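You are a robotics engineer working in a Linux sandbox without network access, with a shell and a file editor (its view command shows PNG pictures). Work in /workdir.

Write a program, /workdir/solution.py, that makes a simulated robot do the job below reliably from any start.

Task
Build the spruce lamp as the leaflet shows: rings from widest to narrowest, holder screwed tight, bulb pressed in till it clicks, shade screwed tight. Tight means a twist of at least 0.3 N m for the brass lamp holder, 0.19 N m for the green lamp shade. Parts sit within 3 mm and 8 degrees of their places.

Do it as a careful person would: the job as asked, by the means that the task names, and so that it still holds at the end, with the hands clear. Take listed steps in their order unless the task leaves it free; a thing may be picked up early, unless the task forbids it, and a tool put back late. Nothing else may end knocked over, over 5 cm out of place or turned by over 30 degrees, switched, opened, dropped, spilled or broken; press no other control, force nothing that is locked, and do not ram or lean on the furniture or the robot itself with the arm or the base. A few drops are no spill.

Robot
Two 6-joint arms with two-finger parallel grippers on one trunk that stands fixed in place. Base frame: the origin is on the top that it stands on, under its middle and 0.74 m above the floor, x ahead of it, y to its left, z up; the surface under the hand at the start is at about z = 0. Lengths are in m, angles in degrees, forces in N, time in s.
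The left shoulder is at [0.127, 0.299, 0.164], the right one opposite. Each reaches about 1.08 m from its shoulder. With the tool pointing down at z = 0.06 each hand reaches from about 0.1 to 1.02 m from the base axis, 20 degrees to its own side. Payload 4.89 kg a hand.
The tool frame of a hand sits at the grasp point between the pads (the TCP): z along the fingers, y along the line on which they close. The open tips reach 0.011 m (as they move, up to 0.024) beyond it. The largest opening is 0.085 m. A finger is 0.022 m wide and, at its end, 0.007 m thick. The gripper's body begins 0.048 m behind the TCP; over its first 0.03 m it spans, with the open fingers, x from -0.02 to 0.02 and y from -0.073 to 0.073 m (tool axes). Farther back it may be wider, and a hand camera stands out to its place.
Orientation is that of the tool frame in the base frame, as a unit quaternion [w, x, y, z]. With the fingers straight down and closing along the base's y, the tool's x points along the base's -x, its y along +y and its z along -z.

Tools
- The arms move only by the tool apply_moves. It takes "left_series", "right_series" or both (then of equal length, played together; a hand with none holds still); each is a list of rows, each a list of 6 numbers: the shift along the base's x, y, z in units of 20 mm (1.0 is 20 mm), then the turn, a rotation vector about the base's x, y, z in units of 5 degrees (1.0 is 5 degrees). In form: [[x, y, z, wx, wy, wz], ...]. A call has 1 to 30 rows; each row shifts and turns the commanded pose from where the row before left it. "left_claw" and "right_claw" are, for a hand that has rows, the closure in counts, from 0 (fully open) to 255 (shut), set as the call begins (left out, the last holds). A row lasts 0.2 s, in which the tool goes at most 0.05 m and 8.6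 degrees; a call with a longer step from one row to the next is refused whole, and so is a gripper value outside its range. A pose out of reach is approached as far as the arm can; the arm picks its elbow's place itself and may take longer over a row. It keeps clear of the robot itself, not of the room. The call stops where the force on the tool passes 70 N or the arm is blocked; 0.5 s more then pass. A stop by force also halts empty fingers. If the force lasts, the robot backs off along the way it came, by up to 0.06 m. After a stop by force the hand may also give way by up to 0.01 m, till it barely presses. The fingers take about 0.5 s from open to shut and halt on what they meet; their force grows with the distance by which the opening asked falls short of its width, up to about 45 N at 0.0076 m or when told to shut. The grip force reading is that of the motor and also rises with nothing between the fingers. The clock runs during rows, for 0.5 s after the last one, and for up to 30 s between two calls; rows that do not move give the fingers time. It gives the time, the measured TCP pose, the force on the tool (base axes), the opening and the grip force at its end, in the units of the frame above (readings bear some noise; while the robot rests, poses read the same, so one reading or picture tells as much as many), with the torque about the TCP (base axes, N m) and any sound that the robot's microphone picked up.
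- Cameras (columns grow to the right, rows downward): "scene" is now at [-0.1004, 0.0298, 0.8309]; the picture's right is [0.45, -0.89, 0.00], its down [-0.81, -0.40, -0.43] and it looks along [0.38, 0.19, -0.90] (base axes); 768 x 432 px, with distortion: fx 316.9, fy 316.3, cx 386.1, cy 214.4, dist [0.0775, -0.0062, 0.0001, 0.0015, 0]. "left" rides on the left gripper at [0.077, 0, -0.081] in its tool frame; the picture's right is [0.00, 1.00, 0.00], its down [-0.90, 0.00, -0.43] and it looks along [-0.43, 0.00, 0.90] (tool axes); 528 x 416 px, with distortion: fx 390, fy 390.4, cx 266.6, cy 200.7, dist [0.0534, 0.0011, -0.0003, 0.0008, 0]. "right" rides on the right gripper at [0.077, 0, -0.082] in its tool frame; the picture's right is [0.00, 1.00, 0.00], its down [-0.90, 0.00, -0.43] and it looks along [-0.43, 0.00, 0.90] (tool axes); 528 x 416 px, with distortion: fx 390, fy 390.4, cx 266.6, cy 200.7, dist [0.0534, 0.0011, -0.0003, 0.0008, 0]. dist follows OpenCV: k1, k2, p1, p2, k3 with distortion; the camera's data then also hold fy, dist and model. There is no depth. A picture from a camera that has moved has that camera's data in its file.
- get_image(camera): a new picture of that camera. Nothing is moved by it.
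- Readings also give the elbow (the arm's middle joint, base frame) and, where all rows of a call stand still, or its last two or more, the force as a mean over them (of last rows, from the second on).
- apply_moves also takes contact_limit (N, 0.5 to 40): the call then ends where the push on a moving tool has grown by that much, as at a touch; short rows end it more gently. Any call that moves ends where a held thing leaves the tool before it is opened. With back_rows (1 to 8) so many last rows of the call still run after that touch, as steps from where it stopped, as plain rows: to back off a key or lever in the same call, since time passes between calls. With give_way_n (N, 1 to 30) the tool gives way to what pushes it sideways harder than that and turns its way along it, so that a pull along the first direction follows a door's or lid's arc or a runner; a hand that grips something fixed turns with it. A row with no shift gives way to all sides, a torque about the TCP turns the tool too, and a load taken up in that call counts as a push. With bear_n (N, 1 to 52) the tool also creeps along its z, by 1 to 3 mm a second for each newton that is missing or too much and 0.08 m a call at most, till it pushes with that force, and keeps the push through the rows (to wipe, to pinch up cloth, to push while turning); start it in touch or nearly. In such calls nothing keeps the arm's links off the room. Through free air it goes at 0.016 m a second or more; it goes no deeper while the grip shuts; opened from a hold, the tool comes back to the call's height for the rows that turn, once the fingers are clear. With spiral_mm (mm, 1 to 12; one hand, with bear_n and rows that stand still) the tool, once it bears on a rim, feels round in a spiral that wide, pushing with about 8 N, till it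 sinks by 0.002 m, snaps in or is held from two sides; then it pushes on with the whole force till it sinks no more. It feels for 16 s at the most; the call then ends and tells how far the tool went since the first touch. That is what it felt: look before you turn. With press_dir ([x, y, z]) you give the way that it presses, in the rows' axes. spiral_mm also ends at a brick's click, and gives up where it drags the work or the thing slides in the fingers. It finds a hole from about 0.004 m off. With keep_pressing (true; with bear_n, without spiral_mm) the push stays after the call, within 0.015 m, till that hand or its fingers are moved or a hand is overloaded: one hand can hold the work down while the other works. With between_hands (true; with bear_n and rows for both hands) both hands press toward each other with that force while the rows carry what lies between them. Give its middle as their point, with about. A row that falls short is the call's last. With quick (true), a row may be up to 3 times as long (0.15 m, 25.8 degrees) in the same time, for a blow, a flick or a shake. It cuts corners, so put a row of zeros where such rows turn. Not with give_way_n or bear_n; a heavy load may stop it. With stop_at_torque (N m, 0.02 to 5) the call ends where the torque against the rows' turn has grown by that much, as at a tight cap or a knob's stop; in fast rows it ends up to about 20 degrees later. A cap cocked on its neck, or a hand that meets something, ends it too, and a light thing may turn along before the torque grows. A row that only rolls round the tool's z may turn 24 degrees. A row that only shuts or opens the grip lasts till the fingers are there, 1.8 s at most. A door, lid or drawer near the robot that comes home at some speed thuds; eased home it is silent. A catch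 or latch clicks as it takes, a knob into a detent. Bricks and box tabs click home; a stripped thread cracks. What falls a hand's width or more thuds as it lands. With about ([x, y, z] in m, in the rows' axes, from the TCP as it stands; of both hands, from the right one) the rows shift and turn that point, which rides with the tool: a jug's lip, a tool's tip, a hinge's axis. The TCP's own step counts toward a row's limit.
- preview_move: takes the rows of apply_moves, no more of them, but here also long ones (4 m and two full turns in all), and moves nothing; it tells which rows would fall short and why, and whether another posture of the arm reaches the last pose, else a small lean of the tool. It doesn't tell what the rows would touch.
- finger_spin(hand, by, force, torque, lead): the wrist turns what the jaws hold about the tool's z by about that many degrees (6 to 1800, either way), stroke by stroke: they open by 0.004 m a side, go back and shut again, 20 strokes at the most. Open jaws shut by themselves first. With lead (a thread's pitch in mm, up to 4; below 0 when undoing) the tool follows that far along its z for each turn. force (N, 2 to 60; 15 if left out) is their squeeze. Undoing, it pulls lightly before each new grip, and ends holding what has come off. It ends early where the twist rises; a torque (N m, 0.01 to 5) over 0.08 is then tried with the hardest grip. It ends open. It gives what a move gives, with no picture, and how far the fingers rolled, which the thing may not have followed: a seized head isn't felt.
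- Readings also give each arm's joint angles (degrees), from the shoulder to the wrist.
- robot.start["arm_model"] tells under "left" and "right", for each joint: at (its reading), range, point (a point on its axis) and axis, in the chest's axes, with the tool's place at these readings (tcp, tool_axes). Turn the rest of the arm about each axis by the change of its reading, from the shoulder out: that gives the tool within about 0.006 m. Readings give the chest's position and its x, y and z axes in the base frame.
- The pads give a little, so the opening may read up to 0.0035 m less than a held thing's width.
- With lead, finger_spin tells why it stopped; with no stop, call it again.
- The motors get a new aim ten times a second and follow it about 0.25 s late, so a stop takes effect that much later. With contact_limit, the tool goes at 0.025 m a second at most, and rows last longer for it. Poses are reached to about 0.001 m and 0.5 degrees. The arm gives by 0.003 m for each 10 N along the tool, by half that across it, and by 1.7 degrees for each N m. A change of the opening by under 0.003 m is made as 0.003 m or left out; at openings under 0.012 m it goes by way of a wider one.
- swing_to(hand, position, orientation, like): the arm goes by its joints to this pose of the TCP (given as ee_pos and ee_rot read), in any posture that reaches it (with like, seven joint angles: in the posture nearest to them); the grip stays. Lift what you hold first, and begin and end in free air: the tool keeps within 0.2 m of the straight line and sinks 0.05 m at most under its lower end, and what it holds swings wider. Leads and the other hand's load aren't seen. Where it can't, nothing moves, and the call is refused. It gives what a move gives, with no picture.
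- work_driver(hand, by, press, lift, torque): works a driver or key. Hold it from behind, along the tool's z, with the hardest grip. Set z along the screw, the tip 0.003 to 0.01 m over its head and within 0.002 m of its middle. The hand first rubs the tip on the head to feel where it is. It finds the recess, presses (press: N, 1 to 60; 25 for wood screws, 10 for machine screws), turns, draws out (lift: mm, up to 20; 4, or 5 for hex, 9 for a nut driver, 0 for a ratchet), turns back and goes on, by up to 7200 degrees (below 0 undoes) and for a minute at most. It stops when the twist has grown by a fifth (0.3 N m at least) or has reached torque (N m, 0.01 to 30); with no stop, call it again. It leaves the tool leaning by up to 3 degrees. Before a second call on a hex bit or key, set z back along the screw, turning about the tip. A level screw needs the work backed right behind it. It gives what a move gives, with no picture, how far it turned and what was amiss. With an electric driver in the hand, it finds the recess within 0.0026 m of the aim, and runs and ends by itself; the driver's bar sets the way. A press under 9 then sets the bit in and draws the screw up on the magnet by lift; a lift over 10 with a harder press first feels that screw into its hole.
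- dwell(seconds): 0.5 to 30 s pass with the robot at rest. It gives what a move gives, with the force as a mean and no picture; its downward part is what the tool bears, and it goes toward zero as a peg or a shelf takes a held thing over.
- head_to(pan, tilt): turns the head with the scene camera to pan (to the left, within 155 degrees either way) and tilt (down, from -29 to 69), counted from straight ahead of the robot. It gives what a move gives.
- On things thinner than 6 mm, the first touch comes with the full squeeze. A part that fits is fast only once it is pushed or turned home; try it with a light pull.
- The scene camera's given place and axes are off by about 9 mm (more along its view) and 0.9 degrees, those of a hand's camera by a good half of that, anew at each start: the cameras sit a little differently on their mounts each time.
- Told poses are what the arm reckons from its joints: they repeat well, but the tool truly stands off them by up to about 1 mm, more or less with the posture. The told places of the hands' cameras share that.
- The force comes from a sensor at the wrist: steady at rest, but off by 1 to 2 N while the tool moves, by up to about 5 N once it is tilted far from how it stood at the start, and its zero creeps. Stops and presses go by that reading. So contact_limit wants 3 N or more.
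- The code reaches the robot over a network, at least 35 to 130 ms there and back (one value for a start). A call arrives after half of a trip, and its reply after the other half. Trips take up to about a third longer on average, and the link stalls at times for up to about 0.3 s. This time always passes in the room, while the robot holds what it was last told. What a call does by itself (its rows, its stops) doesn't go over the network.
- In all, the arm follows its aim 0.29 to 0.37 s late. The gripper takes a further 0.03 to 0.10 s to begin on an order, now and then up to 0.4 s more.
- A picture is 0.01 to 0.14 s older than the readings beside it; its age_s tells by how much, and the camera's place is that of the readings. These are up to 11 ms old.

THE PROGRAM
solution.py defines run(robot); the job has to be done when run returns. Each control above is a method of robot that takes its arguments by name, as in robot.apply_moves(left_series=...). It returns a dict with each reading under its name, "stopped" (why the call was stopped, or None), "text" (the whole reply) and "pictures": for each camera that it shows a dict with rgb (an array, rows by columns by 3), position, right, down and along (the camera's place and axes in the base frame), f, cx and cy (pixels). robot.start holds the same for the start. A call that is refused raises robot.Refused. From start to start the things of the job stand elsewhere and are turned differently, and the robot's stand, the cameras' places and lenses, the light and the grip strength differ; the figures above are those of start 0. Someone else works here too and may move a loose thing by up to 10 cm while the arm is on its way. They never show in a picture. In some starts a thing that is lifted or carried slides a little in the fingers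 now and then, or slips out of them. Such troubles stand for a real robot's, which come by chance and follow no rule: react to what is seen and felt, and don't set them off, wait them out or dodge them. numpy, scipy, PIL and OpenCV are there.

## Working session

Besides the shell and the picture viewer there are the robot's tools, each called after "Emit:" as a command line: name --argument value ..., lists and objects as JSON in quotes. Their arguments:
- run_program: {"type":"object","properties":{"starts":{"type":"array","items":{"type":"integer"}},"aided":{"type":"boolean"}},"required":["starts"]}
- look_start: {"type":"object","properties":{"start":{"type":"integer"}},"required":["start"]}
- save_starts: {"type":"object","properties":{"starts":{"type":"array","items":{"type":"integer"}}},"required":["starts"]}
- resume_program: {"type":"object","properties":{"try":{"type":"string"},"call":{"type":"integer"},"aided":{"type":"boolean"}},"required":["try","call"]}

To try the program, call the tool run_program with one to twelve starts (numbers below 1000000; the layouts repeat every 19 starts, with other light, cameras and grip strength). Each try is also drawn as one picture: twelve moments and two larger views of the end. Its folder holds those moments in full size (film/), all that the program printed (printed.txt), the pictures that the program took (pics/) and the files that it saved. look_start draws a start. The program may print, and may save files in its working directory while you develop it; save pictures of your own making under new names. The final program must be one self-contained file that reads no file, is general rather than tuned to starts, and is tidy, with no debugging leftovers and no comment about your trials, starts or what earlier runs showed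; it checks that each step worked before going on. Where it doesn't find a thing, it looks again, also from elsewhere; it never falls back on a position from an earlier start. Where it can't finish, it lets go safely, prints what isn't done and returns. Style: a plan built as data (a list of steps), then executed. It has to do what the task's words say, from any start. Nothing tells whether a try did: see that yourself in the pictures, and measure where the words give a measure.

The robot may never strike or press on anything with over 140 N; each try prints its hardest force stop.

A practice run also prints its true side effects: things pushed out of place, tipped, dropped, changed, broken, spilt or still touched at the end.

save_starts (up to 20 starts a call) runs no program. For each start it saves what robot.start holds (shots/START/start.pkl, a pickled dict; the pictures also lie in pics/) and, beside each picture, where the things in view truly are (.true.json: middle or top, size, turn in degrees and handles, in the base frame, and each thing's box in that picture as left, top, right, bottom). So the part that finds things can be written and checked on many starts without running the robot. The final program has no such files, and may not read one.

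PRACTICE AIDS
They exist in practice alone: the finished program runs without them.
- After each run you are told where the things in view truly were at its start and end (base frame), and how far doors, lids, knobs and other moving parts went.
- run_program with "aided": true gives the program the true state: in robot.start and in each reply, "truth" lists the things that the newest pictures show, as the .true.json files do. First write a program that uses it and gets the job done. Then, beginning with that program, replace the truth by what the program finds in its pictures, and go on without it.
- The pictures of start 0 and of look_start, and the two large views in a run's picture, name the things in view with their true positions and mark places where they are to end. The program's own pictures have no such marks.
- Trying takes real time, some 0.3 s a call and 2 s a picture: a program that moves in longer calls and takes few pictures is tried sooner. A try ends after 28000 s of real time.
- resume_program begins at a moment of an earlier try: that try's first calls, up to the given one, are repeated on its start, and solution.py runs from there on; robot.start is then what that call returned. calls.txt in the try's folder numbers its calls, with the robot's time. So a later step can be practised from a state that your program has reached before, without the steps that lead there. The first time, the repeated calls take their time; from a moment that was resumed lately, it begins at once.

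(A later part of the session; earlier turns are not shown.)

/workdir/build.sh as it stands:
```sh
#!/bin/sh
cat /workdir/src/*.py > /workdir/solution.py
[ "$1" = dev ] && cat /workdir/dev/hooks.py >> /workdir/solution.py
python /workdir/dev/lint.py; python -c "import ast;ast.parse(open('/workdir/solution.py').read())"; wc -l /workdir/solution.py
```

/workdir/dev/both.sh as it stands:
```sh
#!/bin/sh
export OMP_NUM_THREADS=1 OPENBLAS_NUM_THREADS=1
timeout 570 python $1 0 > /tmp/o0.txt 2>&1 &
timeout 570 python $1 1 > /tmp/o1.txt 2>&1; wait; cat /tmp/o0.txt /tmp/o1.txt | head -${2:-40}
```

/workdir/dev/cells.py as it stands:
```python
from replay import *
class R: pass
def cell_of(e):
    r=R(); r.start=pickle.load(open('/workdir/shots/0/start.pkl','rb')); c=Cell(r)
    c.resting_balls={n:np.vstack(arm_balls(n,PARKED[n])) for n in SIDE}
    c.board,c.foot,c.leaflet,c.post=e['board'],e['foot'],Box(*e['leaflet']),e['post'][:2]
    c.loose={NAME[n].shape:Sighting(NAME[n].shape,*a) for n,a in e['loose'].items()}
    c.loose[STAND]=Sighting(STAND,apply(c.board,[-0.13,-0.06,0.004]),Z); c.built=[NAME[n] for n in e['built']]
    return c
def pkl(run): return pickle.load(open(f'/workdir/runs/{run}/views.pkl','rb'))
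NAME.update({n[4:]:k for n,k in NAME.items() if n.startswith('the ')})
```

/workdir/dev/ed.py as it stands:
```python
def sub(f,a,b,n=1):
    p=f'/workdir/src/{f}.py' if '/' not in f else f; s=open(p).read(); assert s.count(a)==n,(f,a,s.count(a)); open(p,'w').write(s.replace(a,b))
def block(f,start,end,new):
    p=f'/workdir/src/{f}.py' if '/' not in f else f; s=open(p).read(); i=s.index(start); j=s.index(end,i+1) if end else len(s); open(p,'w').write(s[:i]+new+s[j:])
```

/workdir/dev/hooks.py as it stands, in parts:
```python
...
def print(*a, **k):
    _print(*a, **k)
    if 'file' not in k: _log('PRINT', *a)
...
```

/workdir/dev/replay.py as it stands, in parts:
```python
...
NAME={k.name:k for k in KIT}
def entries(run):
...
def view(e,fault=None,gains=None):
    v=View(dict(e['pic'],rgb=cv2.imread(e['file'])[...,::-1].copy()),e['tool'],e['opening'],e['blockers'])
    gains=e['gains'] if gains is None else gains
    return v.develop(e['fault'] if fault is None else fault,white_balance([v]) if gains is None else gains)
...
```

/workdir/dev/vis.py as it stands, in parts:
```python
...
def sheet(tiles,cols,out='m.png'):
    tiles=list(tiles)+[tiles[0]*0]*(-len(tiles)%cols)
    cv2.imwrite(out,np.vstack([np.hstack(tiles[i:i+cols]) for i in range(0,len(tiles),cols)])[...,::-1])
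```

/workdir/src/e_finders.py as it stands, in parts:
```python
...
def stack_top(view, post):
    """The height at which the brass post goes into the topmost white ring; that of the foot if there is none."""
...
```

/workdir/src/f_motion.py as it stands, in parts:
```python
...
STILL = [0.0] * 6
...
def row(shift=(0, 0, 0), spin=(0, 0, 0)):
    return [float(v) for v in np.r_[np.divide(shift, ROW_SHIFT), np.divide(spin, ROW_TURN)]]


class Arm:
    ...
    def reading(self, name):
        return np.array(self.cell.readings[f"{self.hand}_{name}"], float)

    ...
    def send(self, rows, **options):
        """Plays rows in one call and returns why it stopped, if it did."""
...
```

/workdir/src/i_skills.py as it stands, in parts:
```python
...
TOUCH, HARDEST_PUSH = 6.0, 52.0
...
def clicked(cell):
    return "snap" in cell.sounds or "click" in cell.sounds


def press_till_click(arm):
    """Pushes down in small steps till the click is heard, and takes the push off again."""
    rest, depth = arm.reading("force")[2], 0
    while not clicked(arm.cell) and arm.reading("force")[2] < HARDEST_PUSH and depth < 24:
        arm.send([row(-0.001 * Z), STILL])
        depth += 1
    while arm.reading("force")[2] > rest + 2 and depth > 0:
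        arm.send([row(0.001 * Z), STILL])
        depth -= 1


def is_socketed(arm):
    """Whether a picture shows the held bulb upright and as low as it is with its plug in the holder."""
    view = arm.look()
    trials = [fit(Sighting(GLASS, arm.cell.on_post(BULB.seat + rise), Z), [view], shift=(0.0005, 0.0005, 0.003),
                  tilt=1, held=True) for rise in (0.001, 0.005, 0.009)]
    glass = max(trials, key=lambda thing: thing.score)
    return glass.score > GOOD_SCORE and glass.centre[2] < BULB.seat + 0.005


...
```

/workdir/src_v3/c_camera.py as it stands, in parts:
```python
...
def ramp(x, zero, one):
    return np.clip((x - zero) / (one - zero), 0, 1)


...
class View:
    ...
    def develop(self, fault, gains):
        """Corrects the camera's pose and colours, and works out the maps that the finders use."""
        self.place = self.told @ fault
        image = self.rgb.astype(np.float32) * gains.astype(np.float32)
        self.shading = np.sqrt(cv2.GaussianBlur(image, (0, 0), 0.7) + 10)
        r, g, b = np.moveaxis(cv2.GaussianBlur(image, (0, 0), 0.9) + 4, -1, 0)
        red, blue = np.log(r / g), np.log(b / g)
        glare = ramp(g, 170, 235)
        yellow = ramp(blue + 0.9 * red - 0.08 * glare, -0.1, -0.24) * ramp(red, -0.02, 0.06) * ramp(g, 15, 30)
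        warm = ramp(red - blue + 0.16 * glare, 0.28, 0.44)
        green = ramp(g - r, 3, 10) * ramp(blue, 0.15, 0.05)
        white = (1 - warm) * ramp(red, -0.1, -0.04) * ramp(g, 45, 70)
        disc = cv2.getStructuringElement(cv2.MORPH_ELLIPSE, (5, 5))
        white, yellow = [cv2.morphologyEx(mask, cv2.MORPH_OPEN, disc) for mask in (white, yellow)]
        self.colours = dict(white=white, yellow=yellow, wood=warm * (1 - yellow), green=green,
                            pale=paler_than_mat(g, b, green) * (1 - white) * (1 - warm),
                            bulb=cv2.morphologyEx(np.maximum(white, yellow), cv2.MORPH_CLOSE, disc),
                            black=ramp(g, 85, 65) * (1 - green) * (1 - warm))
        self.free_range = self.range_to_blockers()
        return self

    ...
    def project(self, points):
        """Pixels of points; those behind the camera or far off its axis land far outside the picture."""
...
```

Emit:
run_program --starts '[3,6,9,30,31,32,33,34,35,36,37,40]' --aided true

```text
start 3: the program ran to its end; ended at 558 s after 457 calls; force stops 0; side effects: none; picture: runs/024_start3/film.png
truly, at the start (base frame, m): porcelain scale ring middle [0.439, 0.3, 0.02], turned -160.0 degrees; porcelain scale ring middle [0.349, 0.407, 0.02], turned 25.0 degrees; porcelain scale ring middle [0.54, 0.309, 0.02], turned -37.0 degrees; porcelain scale ring middle [0.516, 0.426, 0.02], turned 25.0 degrees; brass lamp holder middle [0.444, 0.172, 0.021], turned -172.0 degrees; yellow push-in bulb middle [0.381, 0.237, 0.021], turned -162.0 degrees; green lamp shade middle [0.34, 0.121, 0.042], turned -125.0 degrees; lamp leaflet middle [0.452, -0.019, 0.133], turned -136.0 degrees; lamp work board middle [0.304,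 0.238, 0.01], turned -135.0 degrees; lamp foot middle [0.283, 0.259, 0.078], turned -135.0 degrees
truly, at the end (base frame, m): porcelain scale ring middle [0.284, 0.259, 0.042], turned 153.0 degrees; porcelain scale ring middle [0.284, 0.259, 0.058], turned 78.0 degrees; porcelain scale ring middle [0.284, 0.259, 0.074], turned -1.0 degrees; porcelain scale ring middle [0.284, 0.259, 0.09], turned -43.0 degrees; porcelain scale ring middle [0.516, 0.426, 0.02], turned 25.0 degrees; brass lamp holder middle [0.444, 0.172, 0.021], turned -173.0 degrees; yellow push-in bulb middle [0.379, 0.236, 0.021], turned -161.0 degrees; green lamp shade middle [0.34, 0.121, 0.042], turned -125.0 degrees; lamp foot middle [0.283, 0.259, 0.078], turned -135.0 degrees
put ring 1 on the post: the fingers closed to 0.0000 m, which is not the width of ring 1
put ring 5 on the post: ring 5 slipped out of the fingers
put ring 5 on the post: no hand can get at ring 5
put ring 5 on the post: no hand can get at ring 5
put ring 5 on the post: no hand can get at ring 5
put ring 5 on the post: no hand can get at ring 5
put ring 5 on the post: no hand can get at ring 5
Not done: put ring 5 on the post; put ring 6 on the post; put the holder on the post; screw the holder tight; put the bulb in the holder; press the bulb in till it clicks; put the shade on the holder; screw the shade tight; take the hands away

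start 6: the program ran to its end; ended at 613 s after 419 calls; force stops 0; side effects: none; picture: runs/024_start6/film.png
truly, at the start (base frame, m): porcelain scale ring middle [0.491, 0.28, 0.02], turned 73.0 degrees; porcelain scale ring middle [0.028, 0.102, 0.02], turned -161.0 degrees; porcelain scale ring middle [0.441, 0.479, 0.02], turned -129.0 degrees; porcelain scale ring middle [0.545, 0.346, 0.02], turned 30.0 degrees; porcelain scale ring middle [0.398, 0.32, 0.02], turned 32.0 degrees; porcelain scale ring middle [0.392, 0.408, 0.02], turned 84.0 degrees; brass lamp holder middle [0.373, 0.136, 0.023], turned -66.0 degrees; yellow push-in bulb middle [0.205, 0.093, 0.021], turned 74.0 degrees; green lamp shade middle [0.31, 0.092, 0.042], turned -123.0 degrees; lamp leaflet middle [0.475, 0.023, 0.133], turned -132.0 degrees; lamp work board middle [0.29, 0.25, 0.01], turned -133.0 degrees; lamp foot middle [0.268, 0.271, 0.078], turned -133.0 degrees
truly, at the end (base frame, m): porcelain scale ring middle [0.268, 0.27, 0.042], turned 74.0 degrees; porcelain scale ring middle [0.268, 0.271, 0.058], turned -92.0 degrees; porcelain scale ring middle [0.268, 0.271, 0.074], turned 58.0 degrees; porcelain scale ring middle [0.268, 0.271, 0.09], turned 15.0 degrees; porcelain scale ring middle [0.268, 0.271, 0.106], turned 19.0 degrees; brass lamp holder middle [0.268, 0.27, 0.144], turned 1.0 degrees; yellow push-in bulb middle [0.268, 0.27, 0.17], turned -15.0 degrees; green lamp shade middle [0.268, 0.27, 0.174], turned -78.0 degrees; lamp leaflet middle [0.475, 0.023, 0.133], turned -132.0 degrees
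put ring 3 on the post: ring 3 slipped out of the fingers
put the holder on the post: the holder slipped out of the fingers
The lamp is built.

start 9: the program ran to its end; ended at 607 s after 426 calls; force stops 0; side effects: none; picture: runs/024_start9/film.png
truly, at the start (base frame, m): porcelain scale ring middle [0.547, 0.443, 0.018], turned 159.0 degrees; porcelain scale ring middle [0.032, 0.142, 0.017], turned 108.0 degrees; porcelain scale ring middle [0.395, 0.406, 0.02], turned -166.0 degrees; porcelain scale ring middle [0.236, 0.371, 0.016], turned -145.0 degrees; porcelain scale ring middle [0.078, 0.066, 0.02], turned -161.0 degrees; porcelain scale ring middle [0.455, 0.461, 0.02], turned 102.0 degrees; brass lamp holder middle [0.435, 0.278, 0.026], turned -89.0 degrees; yellow push-in bulb middle [0.163, 0.004, 0.021], turned 158.0 degrees; green lamp shade middle [0.207, 0.091, 0.042], turned -42.0 degrees; lamp leaflet middle [0.574, 0.121, 0.133], turned -133.0 degrees; lamp work board middle [0.308, 0.244, 0.01], turned -132.0 degrees; lamp foot middle [0.286, 0.264, 0.078], turned -132.0 degrees
truly, at the end (base frame, m): porcelain scale ring middle [0.287, 0.263, 0.042], turned 123.0 degrees; porcelain scale ring middle [0.287, 0.264, 0.058], turned 173.0 degrees; porcelain scale ring middle [0.287, 0.264, 0.074], turned 156.0 degrees; porcelain scale ring middle [0.287, 0.263, 0.09], turned -135.0 degrees; porcelain scale ring middle [0.286, 0.264, 0.106], turned -89.0 degrees; brass lamp holder middle [0.287, 0.264, 0.144], turned -111.0 degrees; yellow push-in bulb middle [0.287, 0.264, 0.17], turned 14.0 degrees; green lamp shade middle [0.287, 0.264, 0.174], turned 8.0 degrees; lamp leaflet middle [0.574, 0.121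, 0.133], turned -133.0 degrees; lamp foot middle [0.287, 0.264, 0.078], turned -132.0 degrees
put ring 3 on the post: ring 3 slipped out of the fingers
put the bulb in the holder: the bulb has not gone into the holder
The lamp is built.

start 30: the program ran to its end; ended at 474 s after 307 calls; force stops 0; side effects: none; picture: runs/024_start30/film.png
truly, at the start (base frame, m): porcelain scale ring middle [0.516, 0.339, 0.018], turned 121.0 degrees; porcelain scale ring middle [0.051, 0.176, 0.02], turned 20.0 degrees; porcelain scale ring middle [0.375, 0.407, 0.02], turned 38.0 degrees; porcelain scale ring middle [0.251, 0.227, 0.02], turned -99.0 degrees; porcelain scale ring middle [0.143, 0.283, 0.02], turned -100.0 degrees; brass lamp holder middle [0.328, 0.078, 0.014], turned 38.0 degrees; yellow push-in bulb middle [0.415, 0.239, 0.021], turned 132.0 degrees; green lamp shade middle [0.349, 0.18, 0.042], turned 7.0 degrees; lamp leaflet middle [0.536, 0.112, 0.133], turned -128.0 degrees; lamp foot middle [0.291, 0.324, 0.078], turned -129.0 degrees; lamp work board middle [0.314, 0.305, 0.01], turned -129.0 degrees
truly, at the end (base frame, m): porcelain scale ring middle [0.29, 0.323, 0.042], turned 133.0 degrees; porcelain scale ring middle [0.291, 0.323, 0.058], turned 88.0 degrees; porcelain scale ring middle [0.291, 0.323, 0.074], turned 29.0 degrees; porcelain scale ring middle [0.29, 0.323, 0.09], turned -78.0 degrees; porcelain scale ring middle [0.291, 0.324, 0.106], turned -69.0 degrees; brass lamp holder middle [0.291, 0.324, 0.144], turned 63.0 degrees; yellow push-in bulb middle [0.291, 0.324, 0.17], turned 4.0 degrees; green lamp shade middle [0.291, 0.324, 0.174], turned 38.0 degrees; lamp leaflet middle [0.536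, 0.112, 0.133], turned -128.0 degrees; lamp foot middle [0.291, 0.324, 0.078], turned -129.0 degrees
The lamp is built.

start 31: the program ran to its end; ended at 712 s after 529 calls; force stops 0; side effects: none; picture: runs/024_start31/film.png
truly, at the start (base frame, m): porcelain scale ring middle [0.525, 0.446, 0.02], turned 108.0 degrees; porcelain scale ring middle [0.022, 0.107, 0.018], turned -142.0 degrees; porcelain scale ring middle [0.541, 0.284, 0.02], turned 126.0 degrees; porcelain scale ring middle [0.162, 0.27, 0.02], turned -106.0 degrees; porcelain scale ring middle [0.378, 0.331, 0.02], turned 169.0 degrees; porcelain scale ring middle [0.346, 0.465, 0.014], turned 86.0 degrees; brass lamp holder middle [0.462, 0.258, 0.026], turned 100.0 degrees; yellow push-in bulb middle [0.426, 0.125, 0.009], turned -125.0 degrees; green lamp shade middle [0.271, 0.071, 0.042], turned -13.0 degrees; lamp leaflet middle [0.518, 0.032, 0.133], turned -136.0 degrees
truly, at the end (base frame, m): porcelain scale ring middle [0.297, 0.263, 0.042], turned 89.0 degrees; porcelain scale ring middle [0.297, 0.263, 0.058], turned 27.0 degrees; porcelain scale ring middle [0.297, 0.263, 0.074], turned 123.0 degrees; porcelain scale ring middle [0.297, 0.263, 0.09], turned -89.0 degrees; porcelain scale ring middle [0.297, 0.263, 0.106], turned -179.0 degrees; brass lamp holder middle [0.297, 0.263, 0.144], turned 87.0 degrees; yellow push-in bulb middle [0.297, 0.263, 0.17], turned -2.0 degrees; green lamp shade middle [0.297, 0.263, 0.174], turned 24.0 degrees; lamp leaflet middle [0.518, 0.032, 0.133], turned -136.0 degrees; lamp foot middle [0.297, 0.263, 0.078], turned -137.0 degrees
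put ring 1 on the post: ring 1 is not seen in its place
put ring 3 on the post: ring 3 is not seen in its place
put ring 3 on the post: ring 3 is not found
put ring 5 on the post: the fingers closed to 0.0000 m, which is not the width of ring 5
put ring 5 on the post: ring 5 is not seen in its place
put ring 6 on the post: ring 6 is not seen in its place
The lamp is built.

start 32: the program ran to its end; ended at 490 s after 331 calls; force stops 0; side effects: none; picture: runs/024_start32/film.png
truly, at the start (base frame, m): porcelain scale ring middle [0.384, 0.336, 0.02], turned -57.0 degrees; porcelain scale ring middle [0.198, 0.143, 0.02], turned -65.0 degrees; porcelain scale ring middle [0.276, 0.33, 0.017], turned 53.0 degrees; porcelain scale ring middle [0.543, 0.402, 0.02], turned -136.0 degrees; porcelain scale ring middle [0.294, 0.144, 0.02], turned -14.0 degrees; porcelain scale ring middle [0.529, 0.275, 0.02], turned 121.0 degrees; brass lamp holder middle [0.383, 0.099, 0.026], turned -107.0 degrees; yellow push-in bulb middle [0.429, 0.166, 0.021], turned 93.0 degrees; green lamp shade middle [0.241, 0.041, 0.042], turned -135.0 degrees; lamp leaflet middle [0.529, 0.008, 0.133], turned -146.0 degrees; lamp foot middle [0.332, 0.235, 0.078], turned -141.0 degrees; lamp work board middle [0.351, 0.212, 0.01], turned -141.0 degrees
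truly, at the end (base frame, m): porcelain scale ring middle [0.333, 0.236, 0.042], turned -87.0 degrees; porcelain scale ring middle [0.332, 0.236, 0.058], turned -45.0 degrees; porcelain scale ring middle [0.333, 0.236, 0.074], turned 75.0 degrees; porcelain scale ring middle [0.332, 0.236, 0.09], turned -165.0 degrees; porcelain scale ring middle [0.332, 0.236, 0.106], turned -26.0 degrees; brass lamp holder middle [0.332, 0.236, 0.144], turned -111.0 degrees; yellow push-in bulb middle [0.332, 0.236, 0.17], turned -11.0 degrees; green lamp shade middle [0.332, 0.236, 0.174], turned -87.0 degrees; lamp leaflet middle [0.529, 0.008, 0.133], turned -146.0 degrees; lamp foot middle [0.332, 0.236, 0.078], turned -142.0 degrees; lamp work board middle [0.351, 0.212, 0.01], turned -141.0 degrees
put ring 1 on the post: the fingers closed to 0.0000 m, which is not the width of ring 1
The lamp is built.

start 33: the program ran to its end; ended at 583 s after 374 calls; force stops 0; side effects: none; picture: runs/024_start33/film.png
truly, at the start (base frame, m): porcelain scale ring middle [0.364, 0.44, 0.02], turned -105.0 degrees; porcelain scale ring middle [0.152, 0.235, 0.02], turned -34.0 degrees; porcelain scale ring middle [0.586, 0.483, 0.02], turned -132.0 degrees; porcelain scale ring middle [0.587, 0.324, 0.02], turned -136.0 degrees; porcelain scale ring middle [0.449, 0.397, 0.02], turned -86.0 degrees; porcelain scale ring middle [0.629, 0.408, 0.02], turned 55.0 degrees; brass lamp holder middle [0.534, 0.272, 0.026], turned 83.0 degrees; yellow push-in bulb middle [0.466, 0.176, 0.009], turned 149.0 degrees; green lamp shade middle [0.349, 0.152, 0.042], turned 11.0 degrees; lamp leaflet middle [0.501, 0.004, 0.133], turned -140.0 degrees; lamp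 foot middle [0.348, 0.306, 0.078], turned -139.0 degrees; lamp work board middle [0.368, 0.283, 0.01], turned -139.0 degrees
truly, at the end (base frame, m): porcelain scale ring middle [0.347, 0.305, 0.042], turned -134.0 degrees; porcelain scale ring middle [0.348, 0.305, 0.058], turned 7.0 degrees; porcelain scale ring middle [0.348, 0.306, 0.074], turned -160.0 degrees; porcelain scale ring middle [0.348, 0.306, 0.09], turned -136.0 degrees; porcelain scale ring middle [0.348, 0.305, 0.106], turned -100.0 degrees; brass lamp holder middle [0.348, 0.305, 0.144], turned 80.0 degrees; yellow push-in bulb middle [0.348, 0.305, 0.17], turned -45.0 degrees; green lamp shade middle [0.348, 0.305, 0.174], turned 37.0 degrees; lamp foot middle [0.348, 0.305, 0.078], turned -139.0 degrees; lamp work board middle [0.368, 0.283, 0.01], turned -139.0 degrees; lamp leaflet middle [0.501, 0.004, 0.133], turned -140.0 degrees
put ring 2 on the post: the fingers closed to 0.0000 m, which is not the width of ring 2
The lamp is built.

start 34: the program ran to its end; ended at 513 s after 334 calls; force stops 0; side effects: none; picture: runs/024_start34/film.png
truly, at the start (base frame, m): porcelain scale ring middle [0.605, 0.241, 0.017], turned -151.0 degrees; porcelain scale ring middle [0.066, 0.109, 0.02], turned -51.0 degrees; porcelain scale ring middle [0.178, 0.234, 0.02], turned 54.0 degrees; porcelain scale ring middle [0.326, 0.381, 0.015], turned -148.0 degrees; porcelain scale ring middle [0.246, 0.284, 0.02], turned 11.0 degrees; porcelain scale ring middle [0.526, 0.175, 0.014], turned 63.0 degrees; brass lamp holder middle [0.407, 0.169, 0.026], turned 108.0 degrees; yellow push-in bulb middle [0.296, 0.062, 0.021], turned 76.0 degrees; green lamp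 shade middle [0.294, -0.057, 0.031], turned 91.0 degrees; lamp leaflet middle [0.502, -0.048, 0.133], turned -140.0 degrees; lamp work board middle [0.326, 0.194, 0.01], turned -141.0 degrees; lamp foot middle [0.307, 0.218, 0.078], turned -141.0 degrees
truly, at the end (base frame, m): porcelain scale ring middle [0.307, 0.218, 0.042], turned -153.0 degrees; porcelain scale ring middle [0.307, 0.218, 0.058], turned -21.0 degrees; porcelain scale ring middle [0.307, 0.218, 0.074], turned 55.0 degrees; porcelain scale ring middle [0.307, 0.218, 0.09], turned -142.0 degrees; porcelain scale ring middle [0.307, 0.218, 0.106], turned -8.0 degrees; brass lamp holder middle [0.307, 0.218, 0.144], turned 91.0 degrees; yellow push-in bulb middle [0.307, 0.218, 0.17], turned -29.0 degrees; green lamp shade middle [0.307, 0.218, 0.174], turned -39.0 degrees; lamp foot middle [0.307, 0.218, 0.078], turned -141.0 degrees
put ring 2 on the post: the fingers closed to 0.0000 m, which is not the width of ring 2
The lamp is built.

start 35: the program ran to its end; ended at 455 s after 298 calls; force stops 0; side effects: none; picture: runs/024_start35/film.png
truly, at the start (base frame, m): porcelain scale ring middle [0.547, 0.41, 0.019], turned 126.0 degrees; porcelain scale ring middle [0.018, 0.148, 0.015], turned -144.0 degrees; porcelain scale ring middle [0.518, 0.227, 0.02], turned 34.0 degrees; porcelain scale ring middle [0.16, 0.247, 0.02], turned 39.0 degrees; porcelain scale ring middle [0.08, 0.193, 0.016], turned -108.0 degrees; porcelain scale ring middle [0.441, 0.431, 0.02], turned -103.0 degrees; brass lamp holder middle [0.261, -0.034, 0.02], turned 113.0 degrees; yellow push-in bulb middle [0.282, 0.141, 0.021], turned 76.0 degrees; green lamp shade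 middle [0.386, 0.134, 0.042], turned -12.0 degrees; lamp leaflet middle [0.567, 0.051, 0.133], turned -141.0 degrees; lamp foot middle [0.294, 0.237, 0.078], turned -138.0 degrees; lamp work board middle [0.313, 0.215, 0.01], turned -138.0 degrees
truly, at the end (base frame, m): porcelain scale ring middle [0.294, 0.237, 0.042], turned 97.0 degrees; porcelain scale ring middle [0.293, 0.237, 0.058], turned -84.0 degrees; porcelain scale ring middle [0.293, 0.237, 0.074], turned 28.0 degrees; porcelain scale ring middle [0.293, 0.237, 0.09], turned 33.0 degrees; porcelain scale ring middle [0.294, 0.237, 0.106], turned -29.0 degrees; brass lamp holder middle [0.293, 0.237, 0.144], turned 145.0 degrees; yellow push-in bulb middle [0.293, 0.237, 0.17], turned 29.0 degrees; green lamp shade middle [0.293, 0.237, 0.174], turned -1.0 degrees; lamp leaflet middle [0.567, 0.051, 0.133], turned -141.0 degrees; lamp foot middle [0.293, 0.237, 0.078], turned -139.0 degrees
The lamp is built.

start 36: the program ran to its end; ended at 457 s after 304 calls; force stops 0; side effects: none; picture: runs/024_start36/film.png
truly, at the start (base frame, m): porcelain scale ring middle [0.584, 0.231, 0.016], turned 151.0 degrees; porcelain scale ring middle [0.117, 0.133, 0.02], turned 44.0 degrees; porcelain scale ring middle [0.361, 0.393, 0.02], turned -69.0 degrees; porcelain scale ring middle [0.562, 0.322, 0.02], turned -43.0 degrees; porcelain scale ring middle [0.161, 0.254, 0.016], turned -104.0 degrees; porcelain scale ring middle [0.538, 0.47, 0.02], turned 95.0 degrees; brass lamp holder middle [0.29, -0.01, 0.02], turned 8.0 degrees; yellow push-in bulb middle [0.357, 0.09, 0.021], turned 175.0 degrees; green lamp shade middle [0.249, 0.1, 0.042], turned -164.0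 degrees; lamp leaflet middle [0.548, 0.002, 0.133], turned -140.0 degrees
truly, at the end (base frame, m): porcelain scale ring middle [0.331, 0.251, 0.042], turned 164.0 degrees; porcelain scale ring middle [0.332, 0.251, 0.058], turned 92.0 degrees; porcelain scale ring middle [0.332, 0.251, 0.074], turned -101.0 degrees; porcelain scale ring middle [0.331, 0.251, 0.09], turned -48.0 degrees; porcelain scale ring middle [0.331, 0.252, 0.106], turned -63.0 degrees; brass lamp holder middle [0.331, 0.251, 0.144], turned 26.0 degrees; yellow push-in bulb middle [0.331, 0.251, 0.17], turned -5.0 degrees; green lamp shade middle [0.331, 0.251, 0.174], turned -134.0 degrees; lamp foot middle [0.331, 0.251, 0.078], turned -141.0 degrees; lamp leaflet middle [0.548, 0.002, 0.133], turned -140.0 degrees; lamp work board middle [0.35, 0.228, 0.01], turned -141.0 degrees
The lamp is built.

start 37: the program ran to its end; ended at 448 s after 304 calls; force stops 0; side effects: none; picture: runs/024_start37/film.png
truly, at the start (base frame, m): porcelain scale ring middle [0.542, 0.221, 0.017], turned -5.0 degrees; porcelain scale ring middle [0.054, 0.156, 0.018], turned -64.0 degrees; porcelain scale ring middle [0.626, 0.369, 0.02], turned -117.0 degrees; porcelain scale ring middle [0.38, 0.389, 0.02], turned 80.0 degrees; porcelain scale ring middle [0.396, 0.303, 0.02], turned 72.0 degrees; porcelain scale ring middle [0.508, 0.327, 0.02], turned 9.0 degrees; brass lamp holder middle [0.452, 0.161, 0.026], turned -112.0 degrees; yellow push-in bulb middle [0.333, 0.1, 0.021], turned 116.0 degrees; green lamp shade middle [0.364, 0.013, 0.034], turned 43.0 degrees; lamp leaflet middle [0.553, 0.014, 0.133], turned -139.0 degrees
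truly, at the end (base frame, m): porcelain scale ring middle [0.326, 0.257, 0.042], turned 2.0 degrees; porcelain scale ring middle [0.325, 0.257, 0.058], turned 0.0 degrees; porcelain scale ring middle [0.325, 0.258, 0.074], turned -135.0 degrees; porcelain scale ring middle [0.325, 0.257, 0.09], turned 49.0 degrees; porcelain scale ring middle [0.325, 0.258, 0.106], turned 43.0 degrees; brass lamp holder middle [0.325, 0.257, 0.144], turned -120.0 degrees; yellow push-in bulb middle [0.325, 0.257, 0.17], turned 15.0 degrees; green lamp shade middle [0.325, 0.257, 0.174], turned 125.0 degrees; lamp leaflet middle [0.553, 0.014, 0.133], turned -139.0 degrees; lamp foot middle [0.325, 0.257, 0.078], turned -138.0 degrees; lamp work board middle [0.346, 0.234, 0.01], turned -138.0 degrees
The lamp is built.

start 40: the program ran to its end; ended at 462 s after 307 calls; force stops 0; side effects: none; picture: runs/024_start40/film.png
truly, at the start (base frame, m): porcelain scale ring middle [0.341, 0.405, 0.02], turned -16.0 degrees; porcelain scale ring middle [0.049, 0.127, 0.02], turned -33.0 degrees; porcelain scale ring middle [0.543, 0.302, 0.015], turned -33.0 degrees; porcelain scale ring middle [0.437, 0.317, 0.02], turned 53.0 degrees; porcelain scale ring middle [0.072, 0.209, 0.02], turned -133.0 degrees; porcelain scale ring middle [0.444, 0.465, 0.02], turned 85.0 degrees; brass lamp holder middle [0.386, 0.152, 0.02], turned 179.0 degrees; yellow push-in bulb middle [0.122, 0.059, 0.021], turned 163.0 degrees; green lamp shade middle [0.287, 0.153, 0.042], turned -143.0 degrees; lamp leaflet middle [0.467, 0.034, 0.133], turned -137.0 degrees; lamp work board middle [0.269, 0.246, 0.01], turned -137.0 degrees; lamp foot middle [0.248, 0.267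, 0.078], turned -137.0 degrees
truly, at the end (base frame, m): porcelain scale ring middle [0.248, 0.268, 0.042], turned -68.0 degrees; porcelain scale ring middle [0.249, 0.267, 0.058], turned 9.0 degrees; porcelain scale ring middle [0.249, 0.267, 0.074], turned -16.0 degrees; porcelain scale ring middle [0.248, 0.267, 0.09], turned 48.0 degrees; porcelain scale ring middle [0.248, 0.267, 0.106], turned -78.0 degrees; brass lamp holder middle [0.248, 0.267, 0.144], turned -163.0 degrees; yellow push-in bulb middle [0.248, 0.267, 0.17], turned -8.0 degrees; green lamp shade middle [0.248, 0.267, 0.174], turned -110.0 degrees; lamp leaflet middle [0.467, 0.034, 0.133], turned -137.0 degrees
The lamp is built.
```

```bash
cd /workdir; grep -h "stack_top\|PRINT\|MISSING" runs/024_start31/log.txt | cut -c1-110 | head -24; echo; grep -h "CHAOS\|is_socketed\|^ *[0-9.]* press_till" runs/024_start9/log.txt | cut -c1-200; grep -h "^ *[0-9.]* press_till" runs/024_start3[0-3]/log.txt | cut -c1-150; echo; sed -n '/CHAOS/,$p' runs/024_start3/log.txt | cut -c1-170 | head -14; cd dev; cat > t2.py <<'E'
from cells import *
E=entries('024_start31'); T=[]
for e in [e for e in E if e['by']=='is_on_lamp'][:10:2]:
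    v=view(e); c=v.project(np.r_[e['post'],0.08]).astype(int); sl=np.s_[max(c[1]-70,0):max(c[1]-70,0)+140,c[0]-60:c[0]+60]
    T.append(np.vstack([cv2.resize(a[sl],None,fx=2,fy=2,interpolation=cv2.INTER_CUBIC) for a in (v.rgb,np.uint8(255*np.dstack([v.colours['yellow'],v.colours['white'],v.colours['wood']])))]))
sheet(T,5); print(e['gains'].round(2).tolist())
e=pkl('024_start3'); print([x['truth']['ring 5'] for x in e if 'ring 5' in x['truth']][-1], e[-1]['loose'].get('ring 5'))
E
python t2.py
```

```text
  66.4 stack_top #12 0.0340
  66.4 PRINT put ring 1 on the post: ring 1 is not seen in its place
  92.0 find_loose #20 fault [-1.7  4.4 -8.3] 1 MISSING ([0.297, 0.263, 0.042], 0) | 2 0.68 e0.9 t24/23 | 3 0.6
  98.8 stack_top #21 0.0515
 132.2 stack_top #26 0.0675
 160.1 stack_top #31 0.0340
 160.1 PRINT put ring 3 on the post: ring 3 is not seen in its place
 185.7 find_loose #39 fault [-1.7  4.4 -8.3] 3 MISSING ([0.297, 0.263, 0.074], 0) | 4 0.71 e0.9 | 5 0.67 e0.8 
 191.4 stack_top #40 0.0340
 245.2 find_loose #57 fault [-1.7  4.4 -8.3] 3 MISSING ([0.297, 0.263, 0.074], 0) | 4 0.63 e0.8 | 5 0.62 e0.7 
 245.2 PRINT put ring 3 on the post: ring 3 is not found
 274.3 find_loose #65 fault [-1.7  4.4 -8.3] 3 MISSING ([0.297, 0.263, 0.074], 0) | 4 0.67 e0.6 | 5 0.66 e0.6 
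 280.8 stack_top #66 0.0835
 308.9 stack_top #71 0.0985
 318.8 PRINT put ring 5 on the post: the fingers closed to 0.0000 m, which is not the width of ring 5
 386.0 stack_top #85 0.0340
 386.0 PRINT put ring 5 on the post: ring 5 is not seen in its place
 411.4 find_loose #93 fault [-1.7  4.4 -8.3] 5 MISSING ([0.297, 0.263, 0.106], 0) | 6 0.79 e1.3 t37/34 | holde
 416.3 stack_top #94 0.1150
 446.6 stack_top #99 0.0340
 446.6 PRINT put ring 6 on the post: ring 6 is not seen in its place
 472.2 find_loose #107 fault [-1.7  4.4 -8.3] 6 MISSING ([0.297, 0.263, 0.122], 0) | holder 0.74 e0.6 | bulb 0
 476.9 stack_top #108 0.1305
 712.4 PRINT The lamp is built.

 389.8 CHAOS on rim [ 1.7  1.8 -3.1]
 428.3 press_till_click False 0 4 8 12 16 19 23 27 30 33 34 30 34 35 35 35 35 35 35 33 33 33 32 31 27 24 20 16 12 8 5 4 1 -2
 428.3 is_socketed #58 False
 494.2 CHAOS no press
 494.2 is_socketed #71 True
 524.0 press_till_click True 3 6 8 10 13 16 16 14 11 9 6 3 1
 378.5 press_till_click True 0 4 8 12 17 20 24 28 29 24 21 17 13 9 5 0
 620.4 press_till_click True 6 10 10 14 16 15 12 7 3 -2
 400.9 press_till_click True 7 10 14 14 18 15 12 8 4
 488.9 press_till_click True 3 6 10 14 18 22 26 27 23 19 15 11 8 4 0

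 215.7 CHAOS drop 5 [188.5 269.5 150.1] 93.14390368318368
 215.7 None
 218.3 PRINT put ring 5 on the post: ring 5 slipped out of the fingers
 248.4 find_loose #46 fault [ -3.5   0.1 -10.7] 5 MISSING ([0.145, 0.404, 0.016], 90) | 6 0.72 e0.5 | holder 0.68 e1.8 t21/23 | bulb 0.77 e0.7 t90/90 | shade 0.69 e0.0
 253.6 stack_top #47 0.0990
 307.8 find_loose #64 fault [ -3.5   0.1 -10.7] 5 0.58 e1.3 t92/90 | 6 0.71 e0.6 | holder 0.70 e1.3 t24/23 | bulb 0.78 e0.9 t90/90 | shade 0.69 e0.0
 307.8 approach none
 307.8 approach none
 314.7 roll_clear False
 314.7 PRINT put ring 5 on the post: no hand can get at ring 5
 339.7 find_loose #72 fault [ -3.5   0.1 -10.7] 5 0.62 e0.9 t90/90 | 6 0.74 e0.5 | holder 0.70 e1.0 t25/23 | bulb 0.81 e0.7 t90/90 | shade 0.71 e0.1
 339.7 approach none
 339.7 approach none
 344.9 roll_clear False
[0.93, 1.0, 1.03]
{'name': 'porcelain scale ring', 'centre': [0.145, 0.404, 0.016], 'size': [0.033, 0.033, 0.016], 'yaw': -83.0, 'tilt': 90, 'foot_top_z': [-0.004, 0.036]} (array([0.1, 0.4, 0. ]), array([-1. , -0.1,  0. ]))
```

View /workdir/m.png

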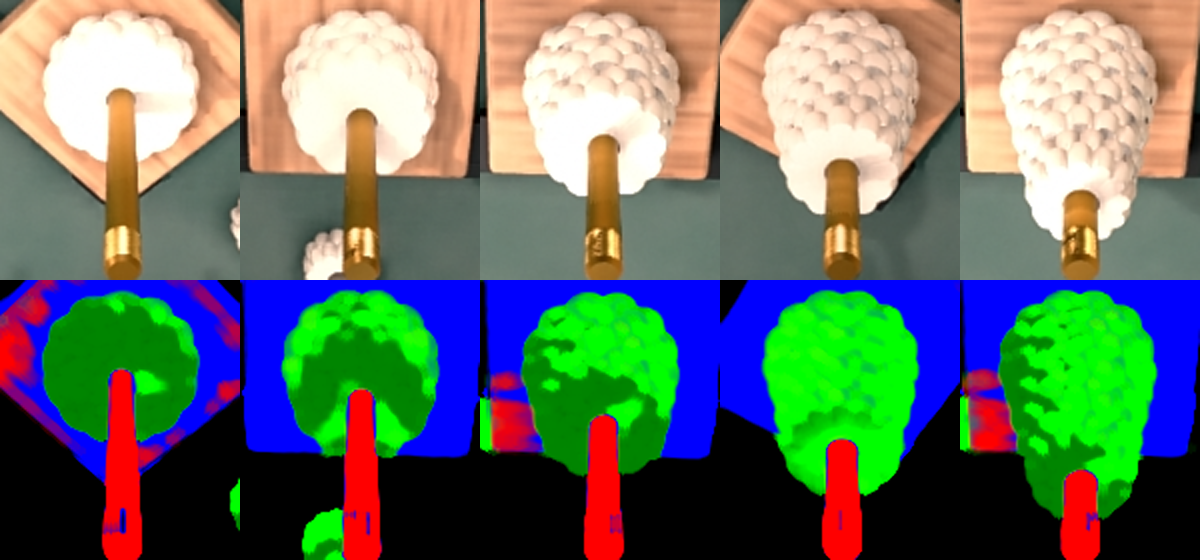

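```bash
cd /workdir && cat > /tmp/e.py <<'E'
import sys; sys.path.insert(0,'dev')
from ed import *
sub('c_camera','''        image = self.rgb.astype(np.float32) * gains.astype(np.float32)
''','''        image = self.rgb.astype(np.float32) * gains.astype(np.float32)
        burnt_out = ramp(self.rgb.astype(np.float32), 240, 252)
        image += burnt_out * (image.max(-1, keepdims=True) - image)
''')
block('i_skills','def press_till_click(','def is_socketed(','''def press_till_click(arm):
    """Pushes down in small steps till the click is heard or the fingers slide, and takes the push off again."""
    def step(rise):
        arm.send([row(rise * Z), STILL])
        return arm.reading("force")[2]

    pushes = [arm.reading("force")[2]]
    while not clicked(arm.cell) and pushes[-1] < HARDEST_PUSH and len(pushes) < 25:
        pushes.append(step(-0.001))
        if len(pushes) > 5 and 15 < pushes[-1] < pushes[-5] + 2:
            break
    for _ in pushes[1:]:
        if step(0.001) < pushes[0] + 3:
            break


''')
E
python /tmp/e.py; ./build.sh dev; cat > dev/t.py <<'E'
from cells import *
runs=[os.path.basename(r) for r in sorted(glob.glob('/workdir/runs/02[34]_*'))]
for run in runs[int(sys.argv[1])::2]:
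    E=entries(run); d=[]
    for e in E:
        if e['by']=='is_on_lamp' and e['built'][-1].startswith('ring'):
            t=e['truth'].get(e['built'][-1]); k=NAME[e['built'][-1]]
            if t and abs(t['centre'][2]-k.seat)<.003: d.append(1000*(stack_top(view(e),e['post'])-k.seat-.008))
    im=cv2.imread(E[1]['file']); s=cv2.imread(glob.glob(f'/workdir/runs/{run}/pics/000_left.png')[0]) if glob.glob(f'/workdir/runs/{run}/pics/000_left.png') else im
    print(run[1:].replace('start',''),f"{min(d):.1f} {max(d):.1f}",e['gains'].round(2).tolist(),np.median(im[...,1]),(im.min(-1)>250).sum(),end=' ; ')
print()
E
cd dev; ./both.sh t.py; ls ../shots | wc -l
```

```text
1791 /workdir/solution.py
23_19 -0.5 1.0 [1.0, 1.0, 0.96] 115.0 699 ; 23_20 -2.5 0.5 [1.05, 1.0, 0.97] 116.0 278 ; 23_23 -0.5 0.5 [1.03, 1.0, 0.98] 97.0 0 ; 23_25 0.0 1.5 [1.06, 1.0, 0.95] 97.0 0 ; 23_27 -0.5 1.0 [1.01, 1.0, 1.0] 160.0 17688 ; 23_29 -1.0 1.0 [1.01, 1.0, 1.0] 93.0 0 ; 24_3 0.0 1.5 [1.0, 1.0, 1.0] 98.0 0 ; 24_31 0.5 2.0 [0.93, 1.0, 1.03] 127.0 66 ; 24_33 -0.5 1.5 [1.01, 1.0, 0.99] 99.0 0 ; 24_35 -1.5 0.5 [1.05, 1.0, 0.96] 104.0 0 ; 24_37 0.0 0.5 [0.99, 1.0, 1.02] 107.0 0 ; 24_6 -0.5 1.5 [1.01, 1.0, 0.98] 110.0 0 ; 
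23_2 -0.5 1.5 [1.04, 1.0, 0.96] 101.0 0 ; 23_21 0.0 1.0 [0.99, 1.0, 0.99] 96.0 5 ; 23_24 0.5 1.5 [1.01, 1.0, 0.98] 91.0 0 ; 23_26 0.0 2.0 [0.99, 1.0, 1.02] 96.0 0 ; 23_28 -1.5 1.0 [1.03, 1.0, 1.0] 105.0 0 ; 23_3 -1.0 1.0 [1.0, 1.0, 1.0] 98.0 0 ; 24_30 -0.5 1.0 [1.02, 1.0, 0.97] 112.0 796 ; 24_32 -1.0 0.5 [1.02, 1.0, 0.99] 103.0 1 ; 24_34 -1.0 1.0 [1.0, 1.0, 0.97] 91.0 0 ; 24_36 -1.5 1.5 [1.01, 1.0, 1.0] 99.0 0 ; 24_40 0.0 1.5 [1.01, 1.0, 0.99] 95.0 7 ; 24_9 -0.5 1.5 [1.07, 1.0, 0.96] 97.0 0 ; 
19
```

Emit:
save_starts --starts '[100,101,102,103,104,105,106,107,108,109,110,111,112,113,114,115,116,117,118,119]'

```text
start 100: the simulator could not run this start; take another
shots/101: start.pkl, pics/000_scene.true.json, pics/000_right.true.json, pics/000_left.true.json
shots/102: start.pkl, pics/000_scene.true.json, pics/000_right.true.json, pics/000_left.true.json
shots/103: start.pkl, pics/000_scene.true.json, pics/000_right.true.json, pics/000_left.true.json
shots/104: start.pkl, pics/000_scene.true.json, pics/000_right.true.json, pics/000_left.true.json
shots/105: start.pkl, pics/000_scene.true.json, pics/000_right.true.json, pics/000_left.true.json
shots/106: start.pkl, pics/000_scene.true.json, pics/000_right.true.json, pics/000_left.true.json
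shots/107: start.pkl, pics/000_scene.true.json, pics/000_right.true.json, pics/000_left.true.json
shots/108: start.pkl, pics/000_scene.true.json, pics/000_right.true.json, pics/000_left.true.json
shots/109: start.pkl, pics/000_scene.true.json, pics/000_right.true.json, pics/000_left.true.json
shots/110: start.pkl, pics/000_scene.true.json, pics/000_right.true.json, pics/000_left.true.json
shots/111: start.pkl, pics/000_scene.true.json, pics/000_right.true.json, pics/000_left.true.json
shots/112: start.pkl, pics/000_scene.true.json, pics/000_right.true.json, pics/000_left.true.json
shots/113: start.pkl, pics/000_scene.true.json, pics/000_right.true.json, pics/000_left.true.json
shots/114: start.pkl, pics/000_scene.true.json, pics/000_right.true.json, pics/000_left.true.json
shots/115: start.pkl, pics/000_scene.true.json, pics/000_right.true.json, pics/000_left.true.json
shots/116: start.pkl, pics/000_scene.true.json, pics/000_right.true.json, pics/000_left.true.json
shots/117: start.pkl, pics/000_scene.true.json, pics/000_right.true.json, pics/000_left.true.json
shots/118: start.pkl, pics/000_scene.true.json, pics/000_right.true.json, pics/000_left.true.json
shots/119: start.pkl, pics/000_scene.true.json, pics/000_right.true.json, pics/000_left.true.json
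```

Emit:
save_starts --starts '[120,121,122,123,124,125,126,127,128,129,130,131,132,133,134,135,136,137,138,139]'

```text
shots/120: start.pkl, pics/000_scene.true.json, pics/000_right.true.json, pics/000_left.true.json
shots/121: start.pkl, pics/000_scene.true.json, pics/000_right.true.json, pics/000_left.true.json
shots/122: start.pkl, pics/000_scene.true.json, pics/000_right.true.json, pics/000_left.true.json
shots/123: start.pkl, pics/000_scene.true.json, pics/000_right.true.json, pics/000_left.true.json
shots/124: start.pkl, pics/000_scene.true.json, pics/000_right.true.json, pics/000_left.true.json
shots/125: start.pkl, pics/000_scene.true.json, pics/000_right.true.json, pics/000_left.true.json
shots/126: start.pkl, pics/000_scene.true.json, pics/000_right.true.json, pics/000_left.true.json
shots/127: start.pkl, pics/000_scene.true.json, pics/000_right.true.json, pics/000_left.true.json
shots/128: start.pkl, pics/000_scene.true.json, pics/000_right.true.json, pics/000_left.true.json
shots/129: start.pkl, pics/000_scene.true.json, pics/000_right.true.json, pics/000_left.true.json
shots/130: start.pkl, pics/000_scene.true.json, pics/000_right.true.json, pics/000_left.true.json
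shots/131: start.pkl, pics/000_scene.true.json, pics/000_right.true.json, pics/000_left.true.json
shots/132: start.pkl, pics/000_scene.true.json, pics/000_right.true.json, pics/000_left.true.json
shots/133: start.pkl, pics/000_scene.true.json, pics/000_right.true.json, pics/000_left.true.json
shots/134: start.pkl, pics/000_scene.true.json, pics/000_right.true.json, pics/000_left.true.json
shots/135: start.pkl, pics/000_scene.true.json, pics/000_right.true.json, pics/000_left.true.json
shots/136: start.pkl, pics/000_scene.true.json, pics/000_right.true.json, pics/000_left.true.json
shots/137: start.pkl, pics/000_scene.true.json, pics/000_right.true.json, pics/000_left.true.json
shots/138: start.pkl, pics/000_scene.true.json, pics/000_right.true.json, pics/000_left.true.json
shots/139: start.pkl, pics/000_scene.true.json, pics/000_right.true.json, pics/000_left.true.json
```

Emit:
save_starts --starts '[140,141,142,143,144,145,146,147,148,149,150,151,152,153,154,155,156,157,158,159]'

```text
shots/140: start.pkl, pics/000_scene.true.json, pics/000_right.true.json, pics/000_left.true.json
shots/141: start.pkl, pics/000_scene.true.json, pics/000_right.true.json, pics/000_left.true.json
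shots/142: start.pkl, pics/000_scene.true.json, pics/000_right.true.json, pics/000_left.true.json
shots/143: start.pkl, pics/000_scene.true.json, pics/000_right.true.json, pics/000_left.true.json
shots/144: start.pkl, pics/000_scene.true.json, pics/000_right.true.json, pics/000_left.true.json
shots/145: start.pkl, pics/000_scene.true.json, pics/000_right.true.json, pics/000_left.true.json
shots/146: start.pkl, pics/000_scene.true.json, pics/000_right.true.json, pics/000_left.true.json
shots/147: start.pkl, pics/000_scene.true.json, pics/000_right.true.json, pics/000_left.true.json
shots/148: start.pkl, pics/000_scene.true.json, pics/000_right.true.json, pics/000_left.true.json
shots/149: start.pkl, pics/000_scene.true.json, pics/000_right.true.json, pics/000_left.true.json
shots/150: start.pkl, pics/000_scene.true.json, pics/000_right.true.json, pics/000_left.true.json
shots/151: start.pkl, pics/000_scene.true.json, pics/000_right.true.json, pics/000_left.true.json
shots/152: start.pkl, pics/000_scene.true.json, pics/000_right.true.json, pics/000_left.true.json
shots/153: start.pkl, pics/000_scene.true.json, pics/000_right.true.json, pics/000_left.true.json
shots/154: start.pkl, pics/000_scene.true.json, pics/000_right.true.json, pics/000_left.true.json
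shots/155: start.pkl, pics/000_scene.true.json, pics/000_right.true.json, pics/000_left.true.json
shots/156: start.pkl, pics/000_scene.true.json, pics/000_right.true.json, pics/000_left.true.json
start 157: the simulator could not run this start; take another
shots/158: start.pkl, pics/000_scene.true.json, pics/000_right.true.json, pics/000_left.true.json
shots/159: start.pkl, pics/000_scene.true.json, pics/000_right.true.json, pics/000_left.true.json
```

Emit:
save_starts --starts '[160,161,162,163,164,165,166,167,168,169,170,171,172,173,174,175,176,177,178,179]'

```text
shots/160: start.pkl, pics/000_scene.true.json, pics/000_right.true.json, pics/000_left.true.json
shots/161: start.pkl, pics/000_scene.true.json, pics/000_right.true.json, pics/000_left.true.json
shots/162: start.pkl, pics/000_scene.true.json, pics/000_right.true.json, pics/000_left.true.json
shots/163: start.pkl, pics/000_scene.true.json, pics/000_right.true.json, pics/000_left.true.json
shots/164: start.pkl, pics/000_scene.true.json, pics/000_right.true.json, pics/000_left.true.json
shots/165: start.pkl, pics/000_scene.true.json, pics/000_right.true.json, pics/000_left.true.json
shots/166: start.pkl, pics/000_scene.true.json, pics/000_right.true.json, pics/000_left.true.json
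shots/167: start.pkl, pics/000_scene.true.json, pics/000_right.true.json, pics/000_left.true.json
shots/168: start.pkl, pics/000_scene.true.json, pics/000_right.true.json, pics/000_left.true.json
shots/169: start.pkl, pics/000_scene.true.json, pics/000_right.true.json, pics/000_left.true.json
shots/170: start.pkl, pics/000_scene.true.json, pics/000_right.true.json, pics/000_left.true.json
shots/171: start.pkl, pics/000_scene.true.json, pics/000_right.true.json, pics/000_left.true.json
shots/172: start.pkl, pics/000_scene.true.json, pics/000_right.true.json, pics/000_left.true.json
shots/173: start.pkl, pics/000_scene.true.json, pics/000_right.true.json, pics/000_left.true.json
shots/174: start.pkl, pics/000_scene.true.json, pics/000_right.true.json, pics/000_left.true.json
shots/175: start.pkl, pics/000_scene.true.json, pics/000_right.true.json, pics/000_left.true.json
shots/176: start.pkl, pics/000_scene.true.json, pics/000_right.true.json, pics/000_left.true.json
shots/177: start.pkl, pics/000_scene.true.json, pics/000_right.true.json, pics/000_left.true.json
shots/178: start.pkl, pics/000_scene.true.json, pics/000_right.true.json, pics/000_left.true.json
shots/179: start.pkl, pics/000_scene.true.json, pics/000_right.true.json, pics/000_left.true.json
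```

Emit:
save_starts --starts '[180,181,182,183,184,185,186,187,188,189,190,191,192,193,194,195,196,197,198,199]'

```text
shots/180: start.pkl, pics/000_scene.true.json, pics/000_right.true.json, pics/000_left.true.json
shots/181: start.pkl, pics/000_scene.true.json, pics/000_right.true.json, pics/000_left.true.json
shots/182: start.pkl, pics/000_scene.true.json, pics/000_right.true.json, pics/000_left.true.json
shots/183: start.pkl, pics/000_scene.true.json, pics/000_right.true.json, pics/000_left.true.json
shots/184: start.pkl, pics/000_scene.true.json, pics/000_right.true.json, pics/000_left.true.json
shots/185: start.pkl, pics/000_scene.true.json, pics/000_right.true.json, pics/000_left.true.json
shots/186: start.pkl, pics/000_scene.true.json, pics/000_right.true.json, pics/000_left.true.json
shots/187: start.pkl, pics/000_scene.true.json, pics/000_right.true.json, pics/000_left.true.json
shots/188: start.pkl, pics/000_scene.true.json, pics/000_right.true.json, pics/000_left.true.json
shots/189: start.pkl, pics/000_scene.true.json, pics/000_right.true.json, pics/000_left.true.json
shots/190: start.pkl, pics/000_scene.true.json, pics/000_right.true.json, pics/000_left.true.json
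shots/191: start.pkl, pics/000_scene.true.json, pics/000_right.true.json, pics/000_left.true.json
shots/192: start.pkl, pics/000_scene.true.json, pics/000_right.true.json, pics/000_left.true.json
shots/193: start.pkl, pics/000_scene.true.json, pics/000_right.true.json, pics/000_left.true.json
shots/194: start.pkl, pics/000_scene.true.json, pics/000_right.true.json, pics/000_left.true.json
shots/195: start.pkl, pics/000_scene.true.json, pics/000_right.true.json, pics/000_left.true.json
shots/196: start.pkl, pics/000_scene.true.json, pics/000_right.true.json, pics/000_left.true.json
shots/197: start.pkl, pics/000_scene.true.json, pics/000_right.true.json, pics/000_left.true.json
shots/198: start.pkl, pics/000_scene.true.json, pics/000_right.true.json, pics/000_left.true.json
shots/199: start.pkl, pics/000_scene.true.json, pics/000_right.true.json, pics/000_left.true.json
```

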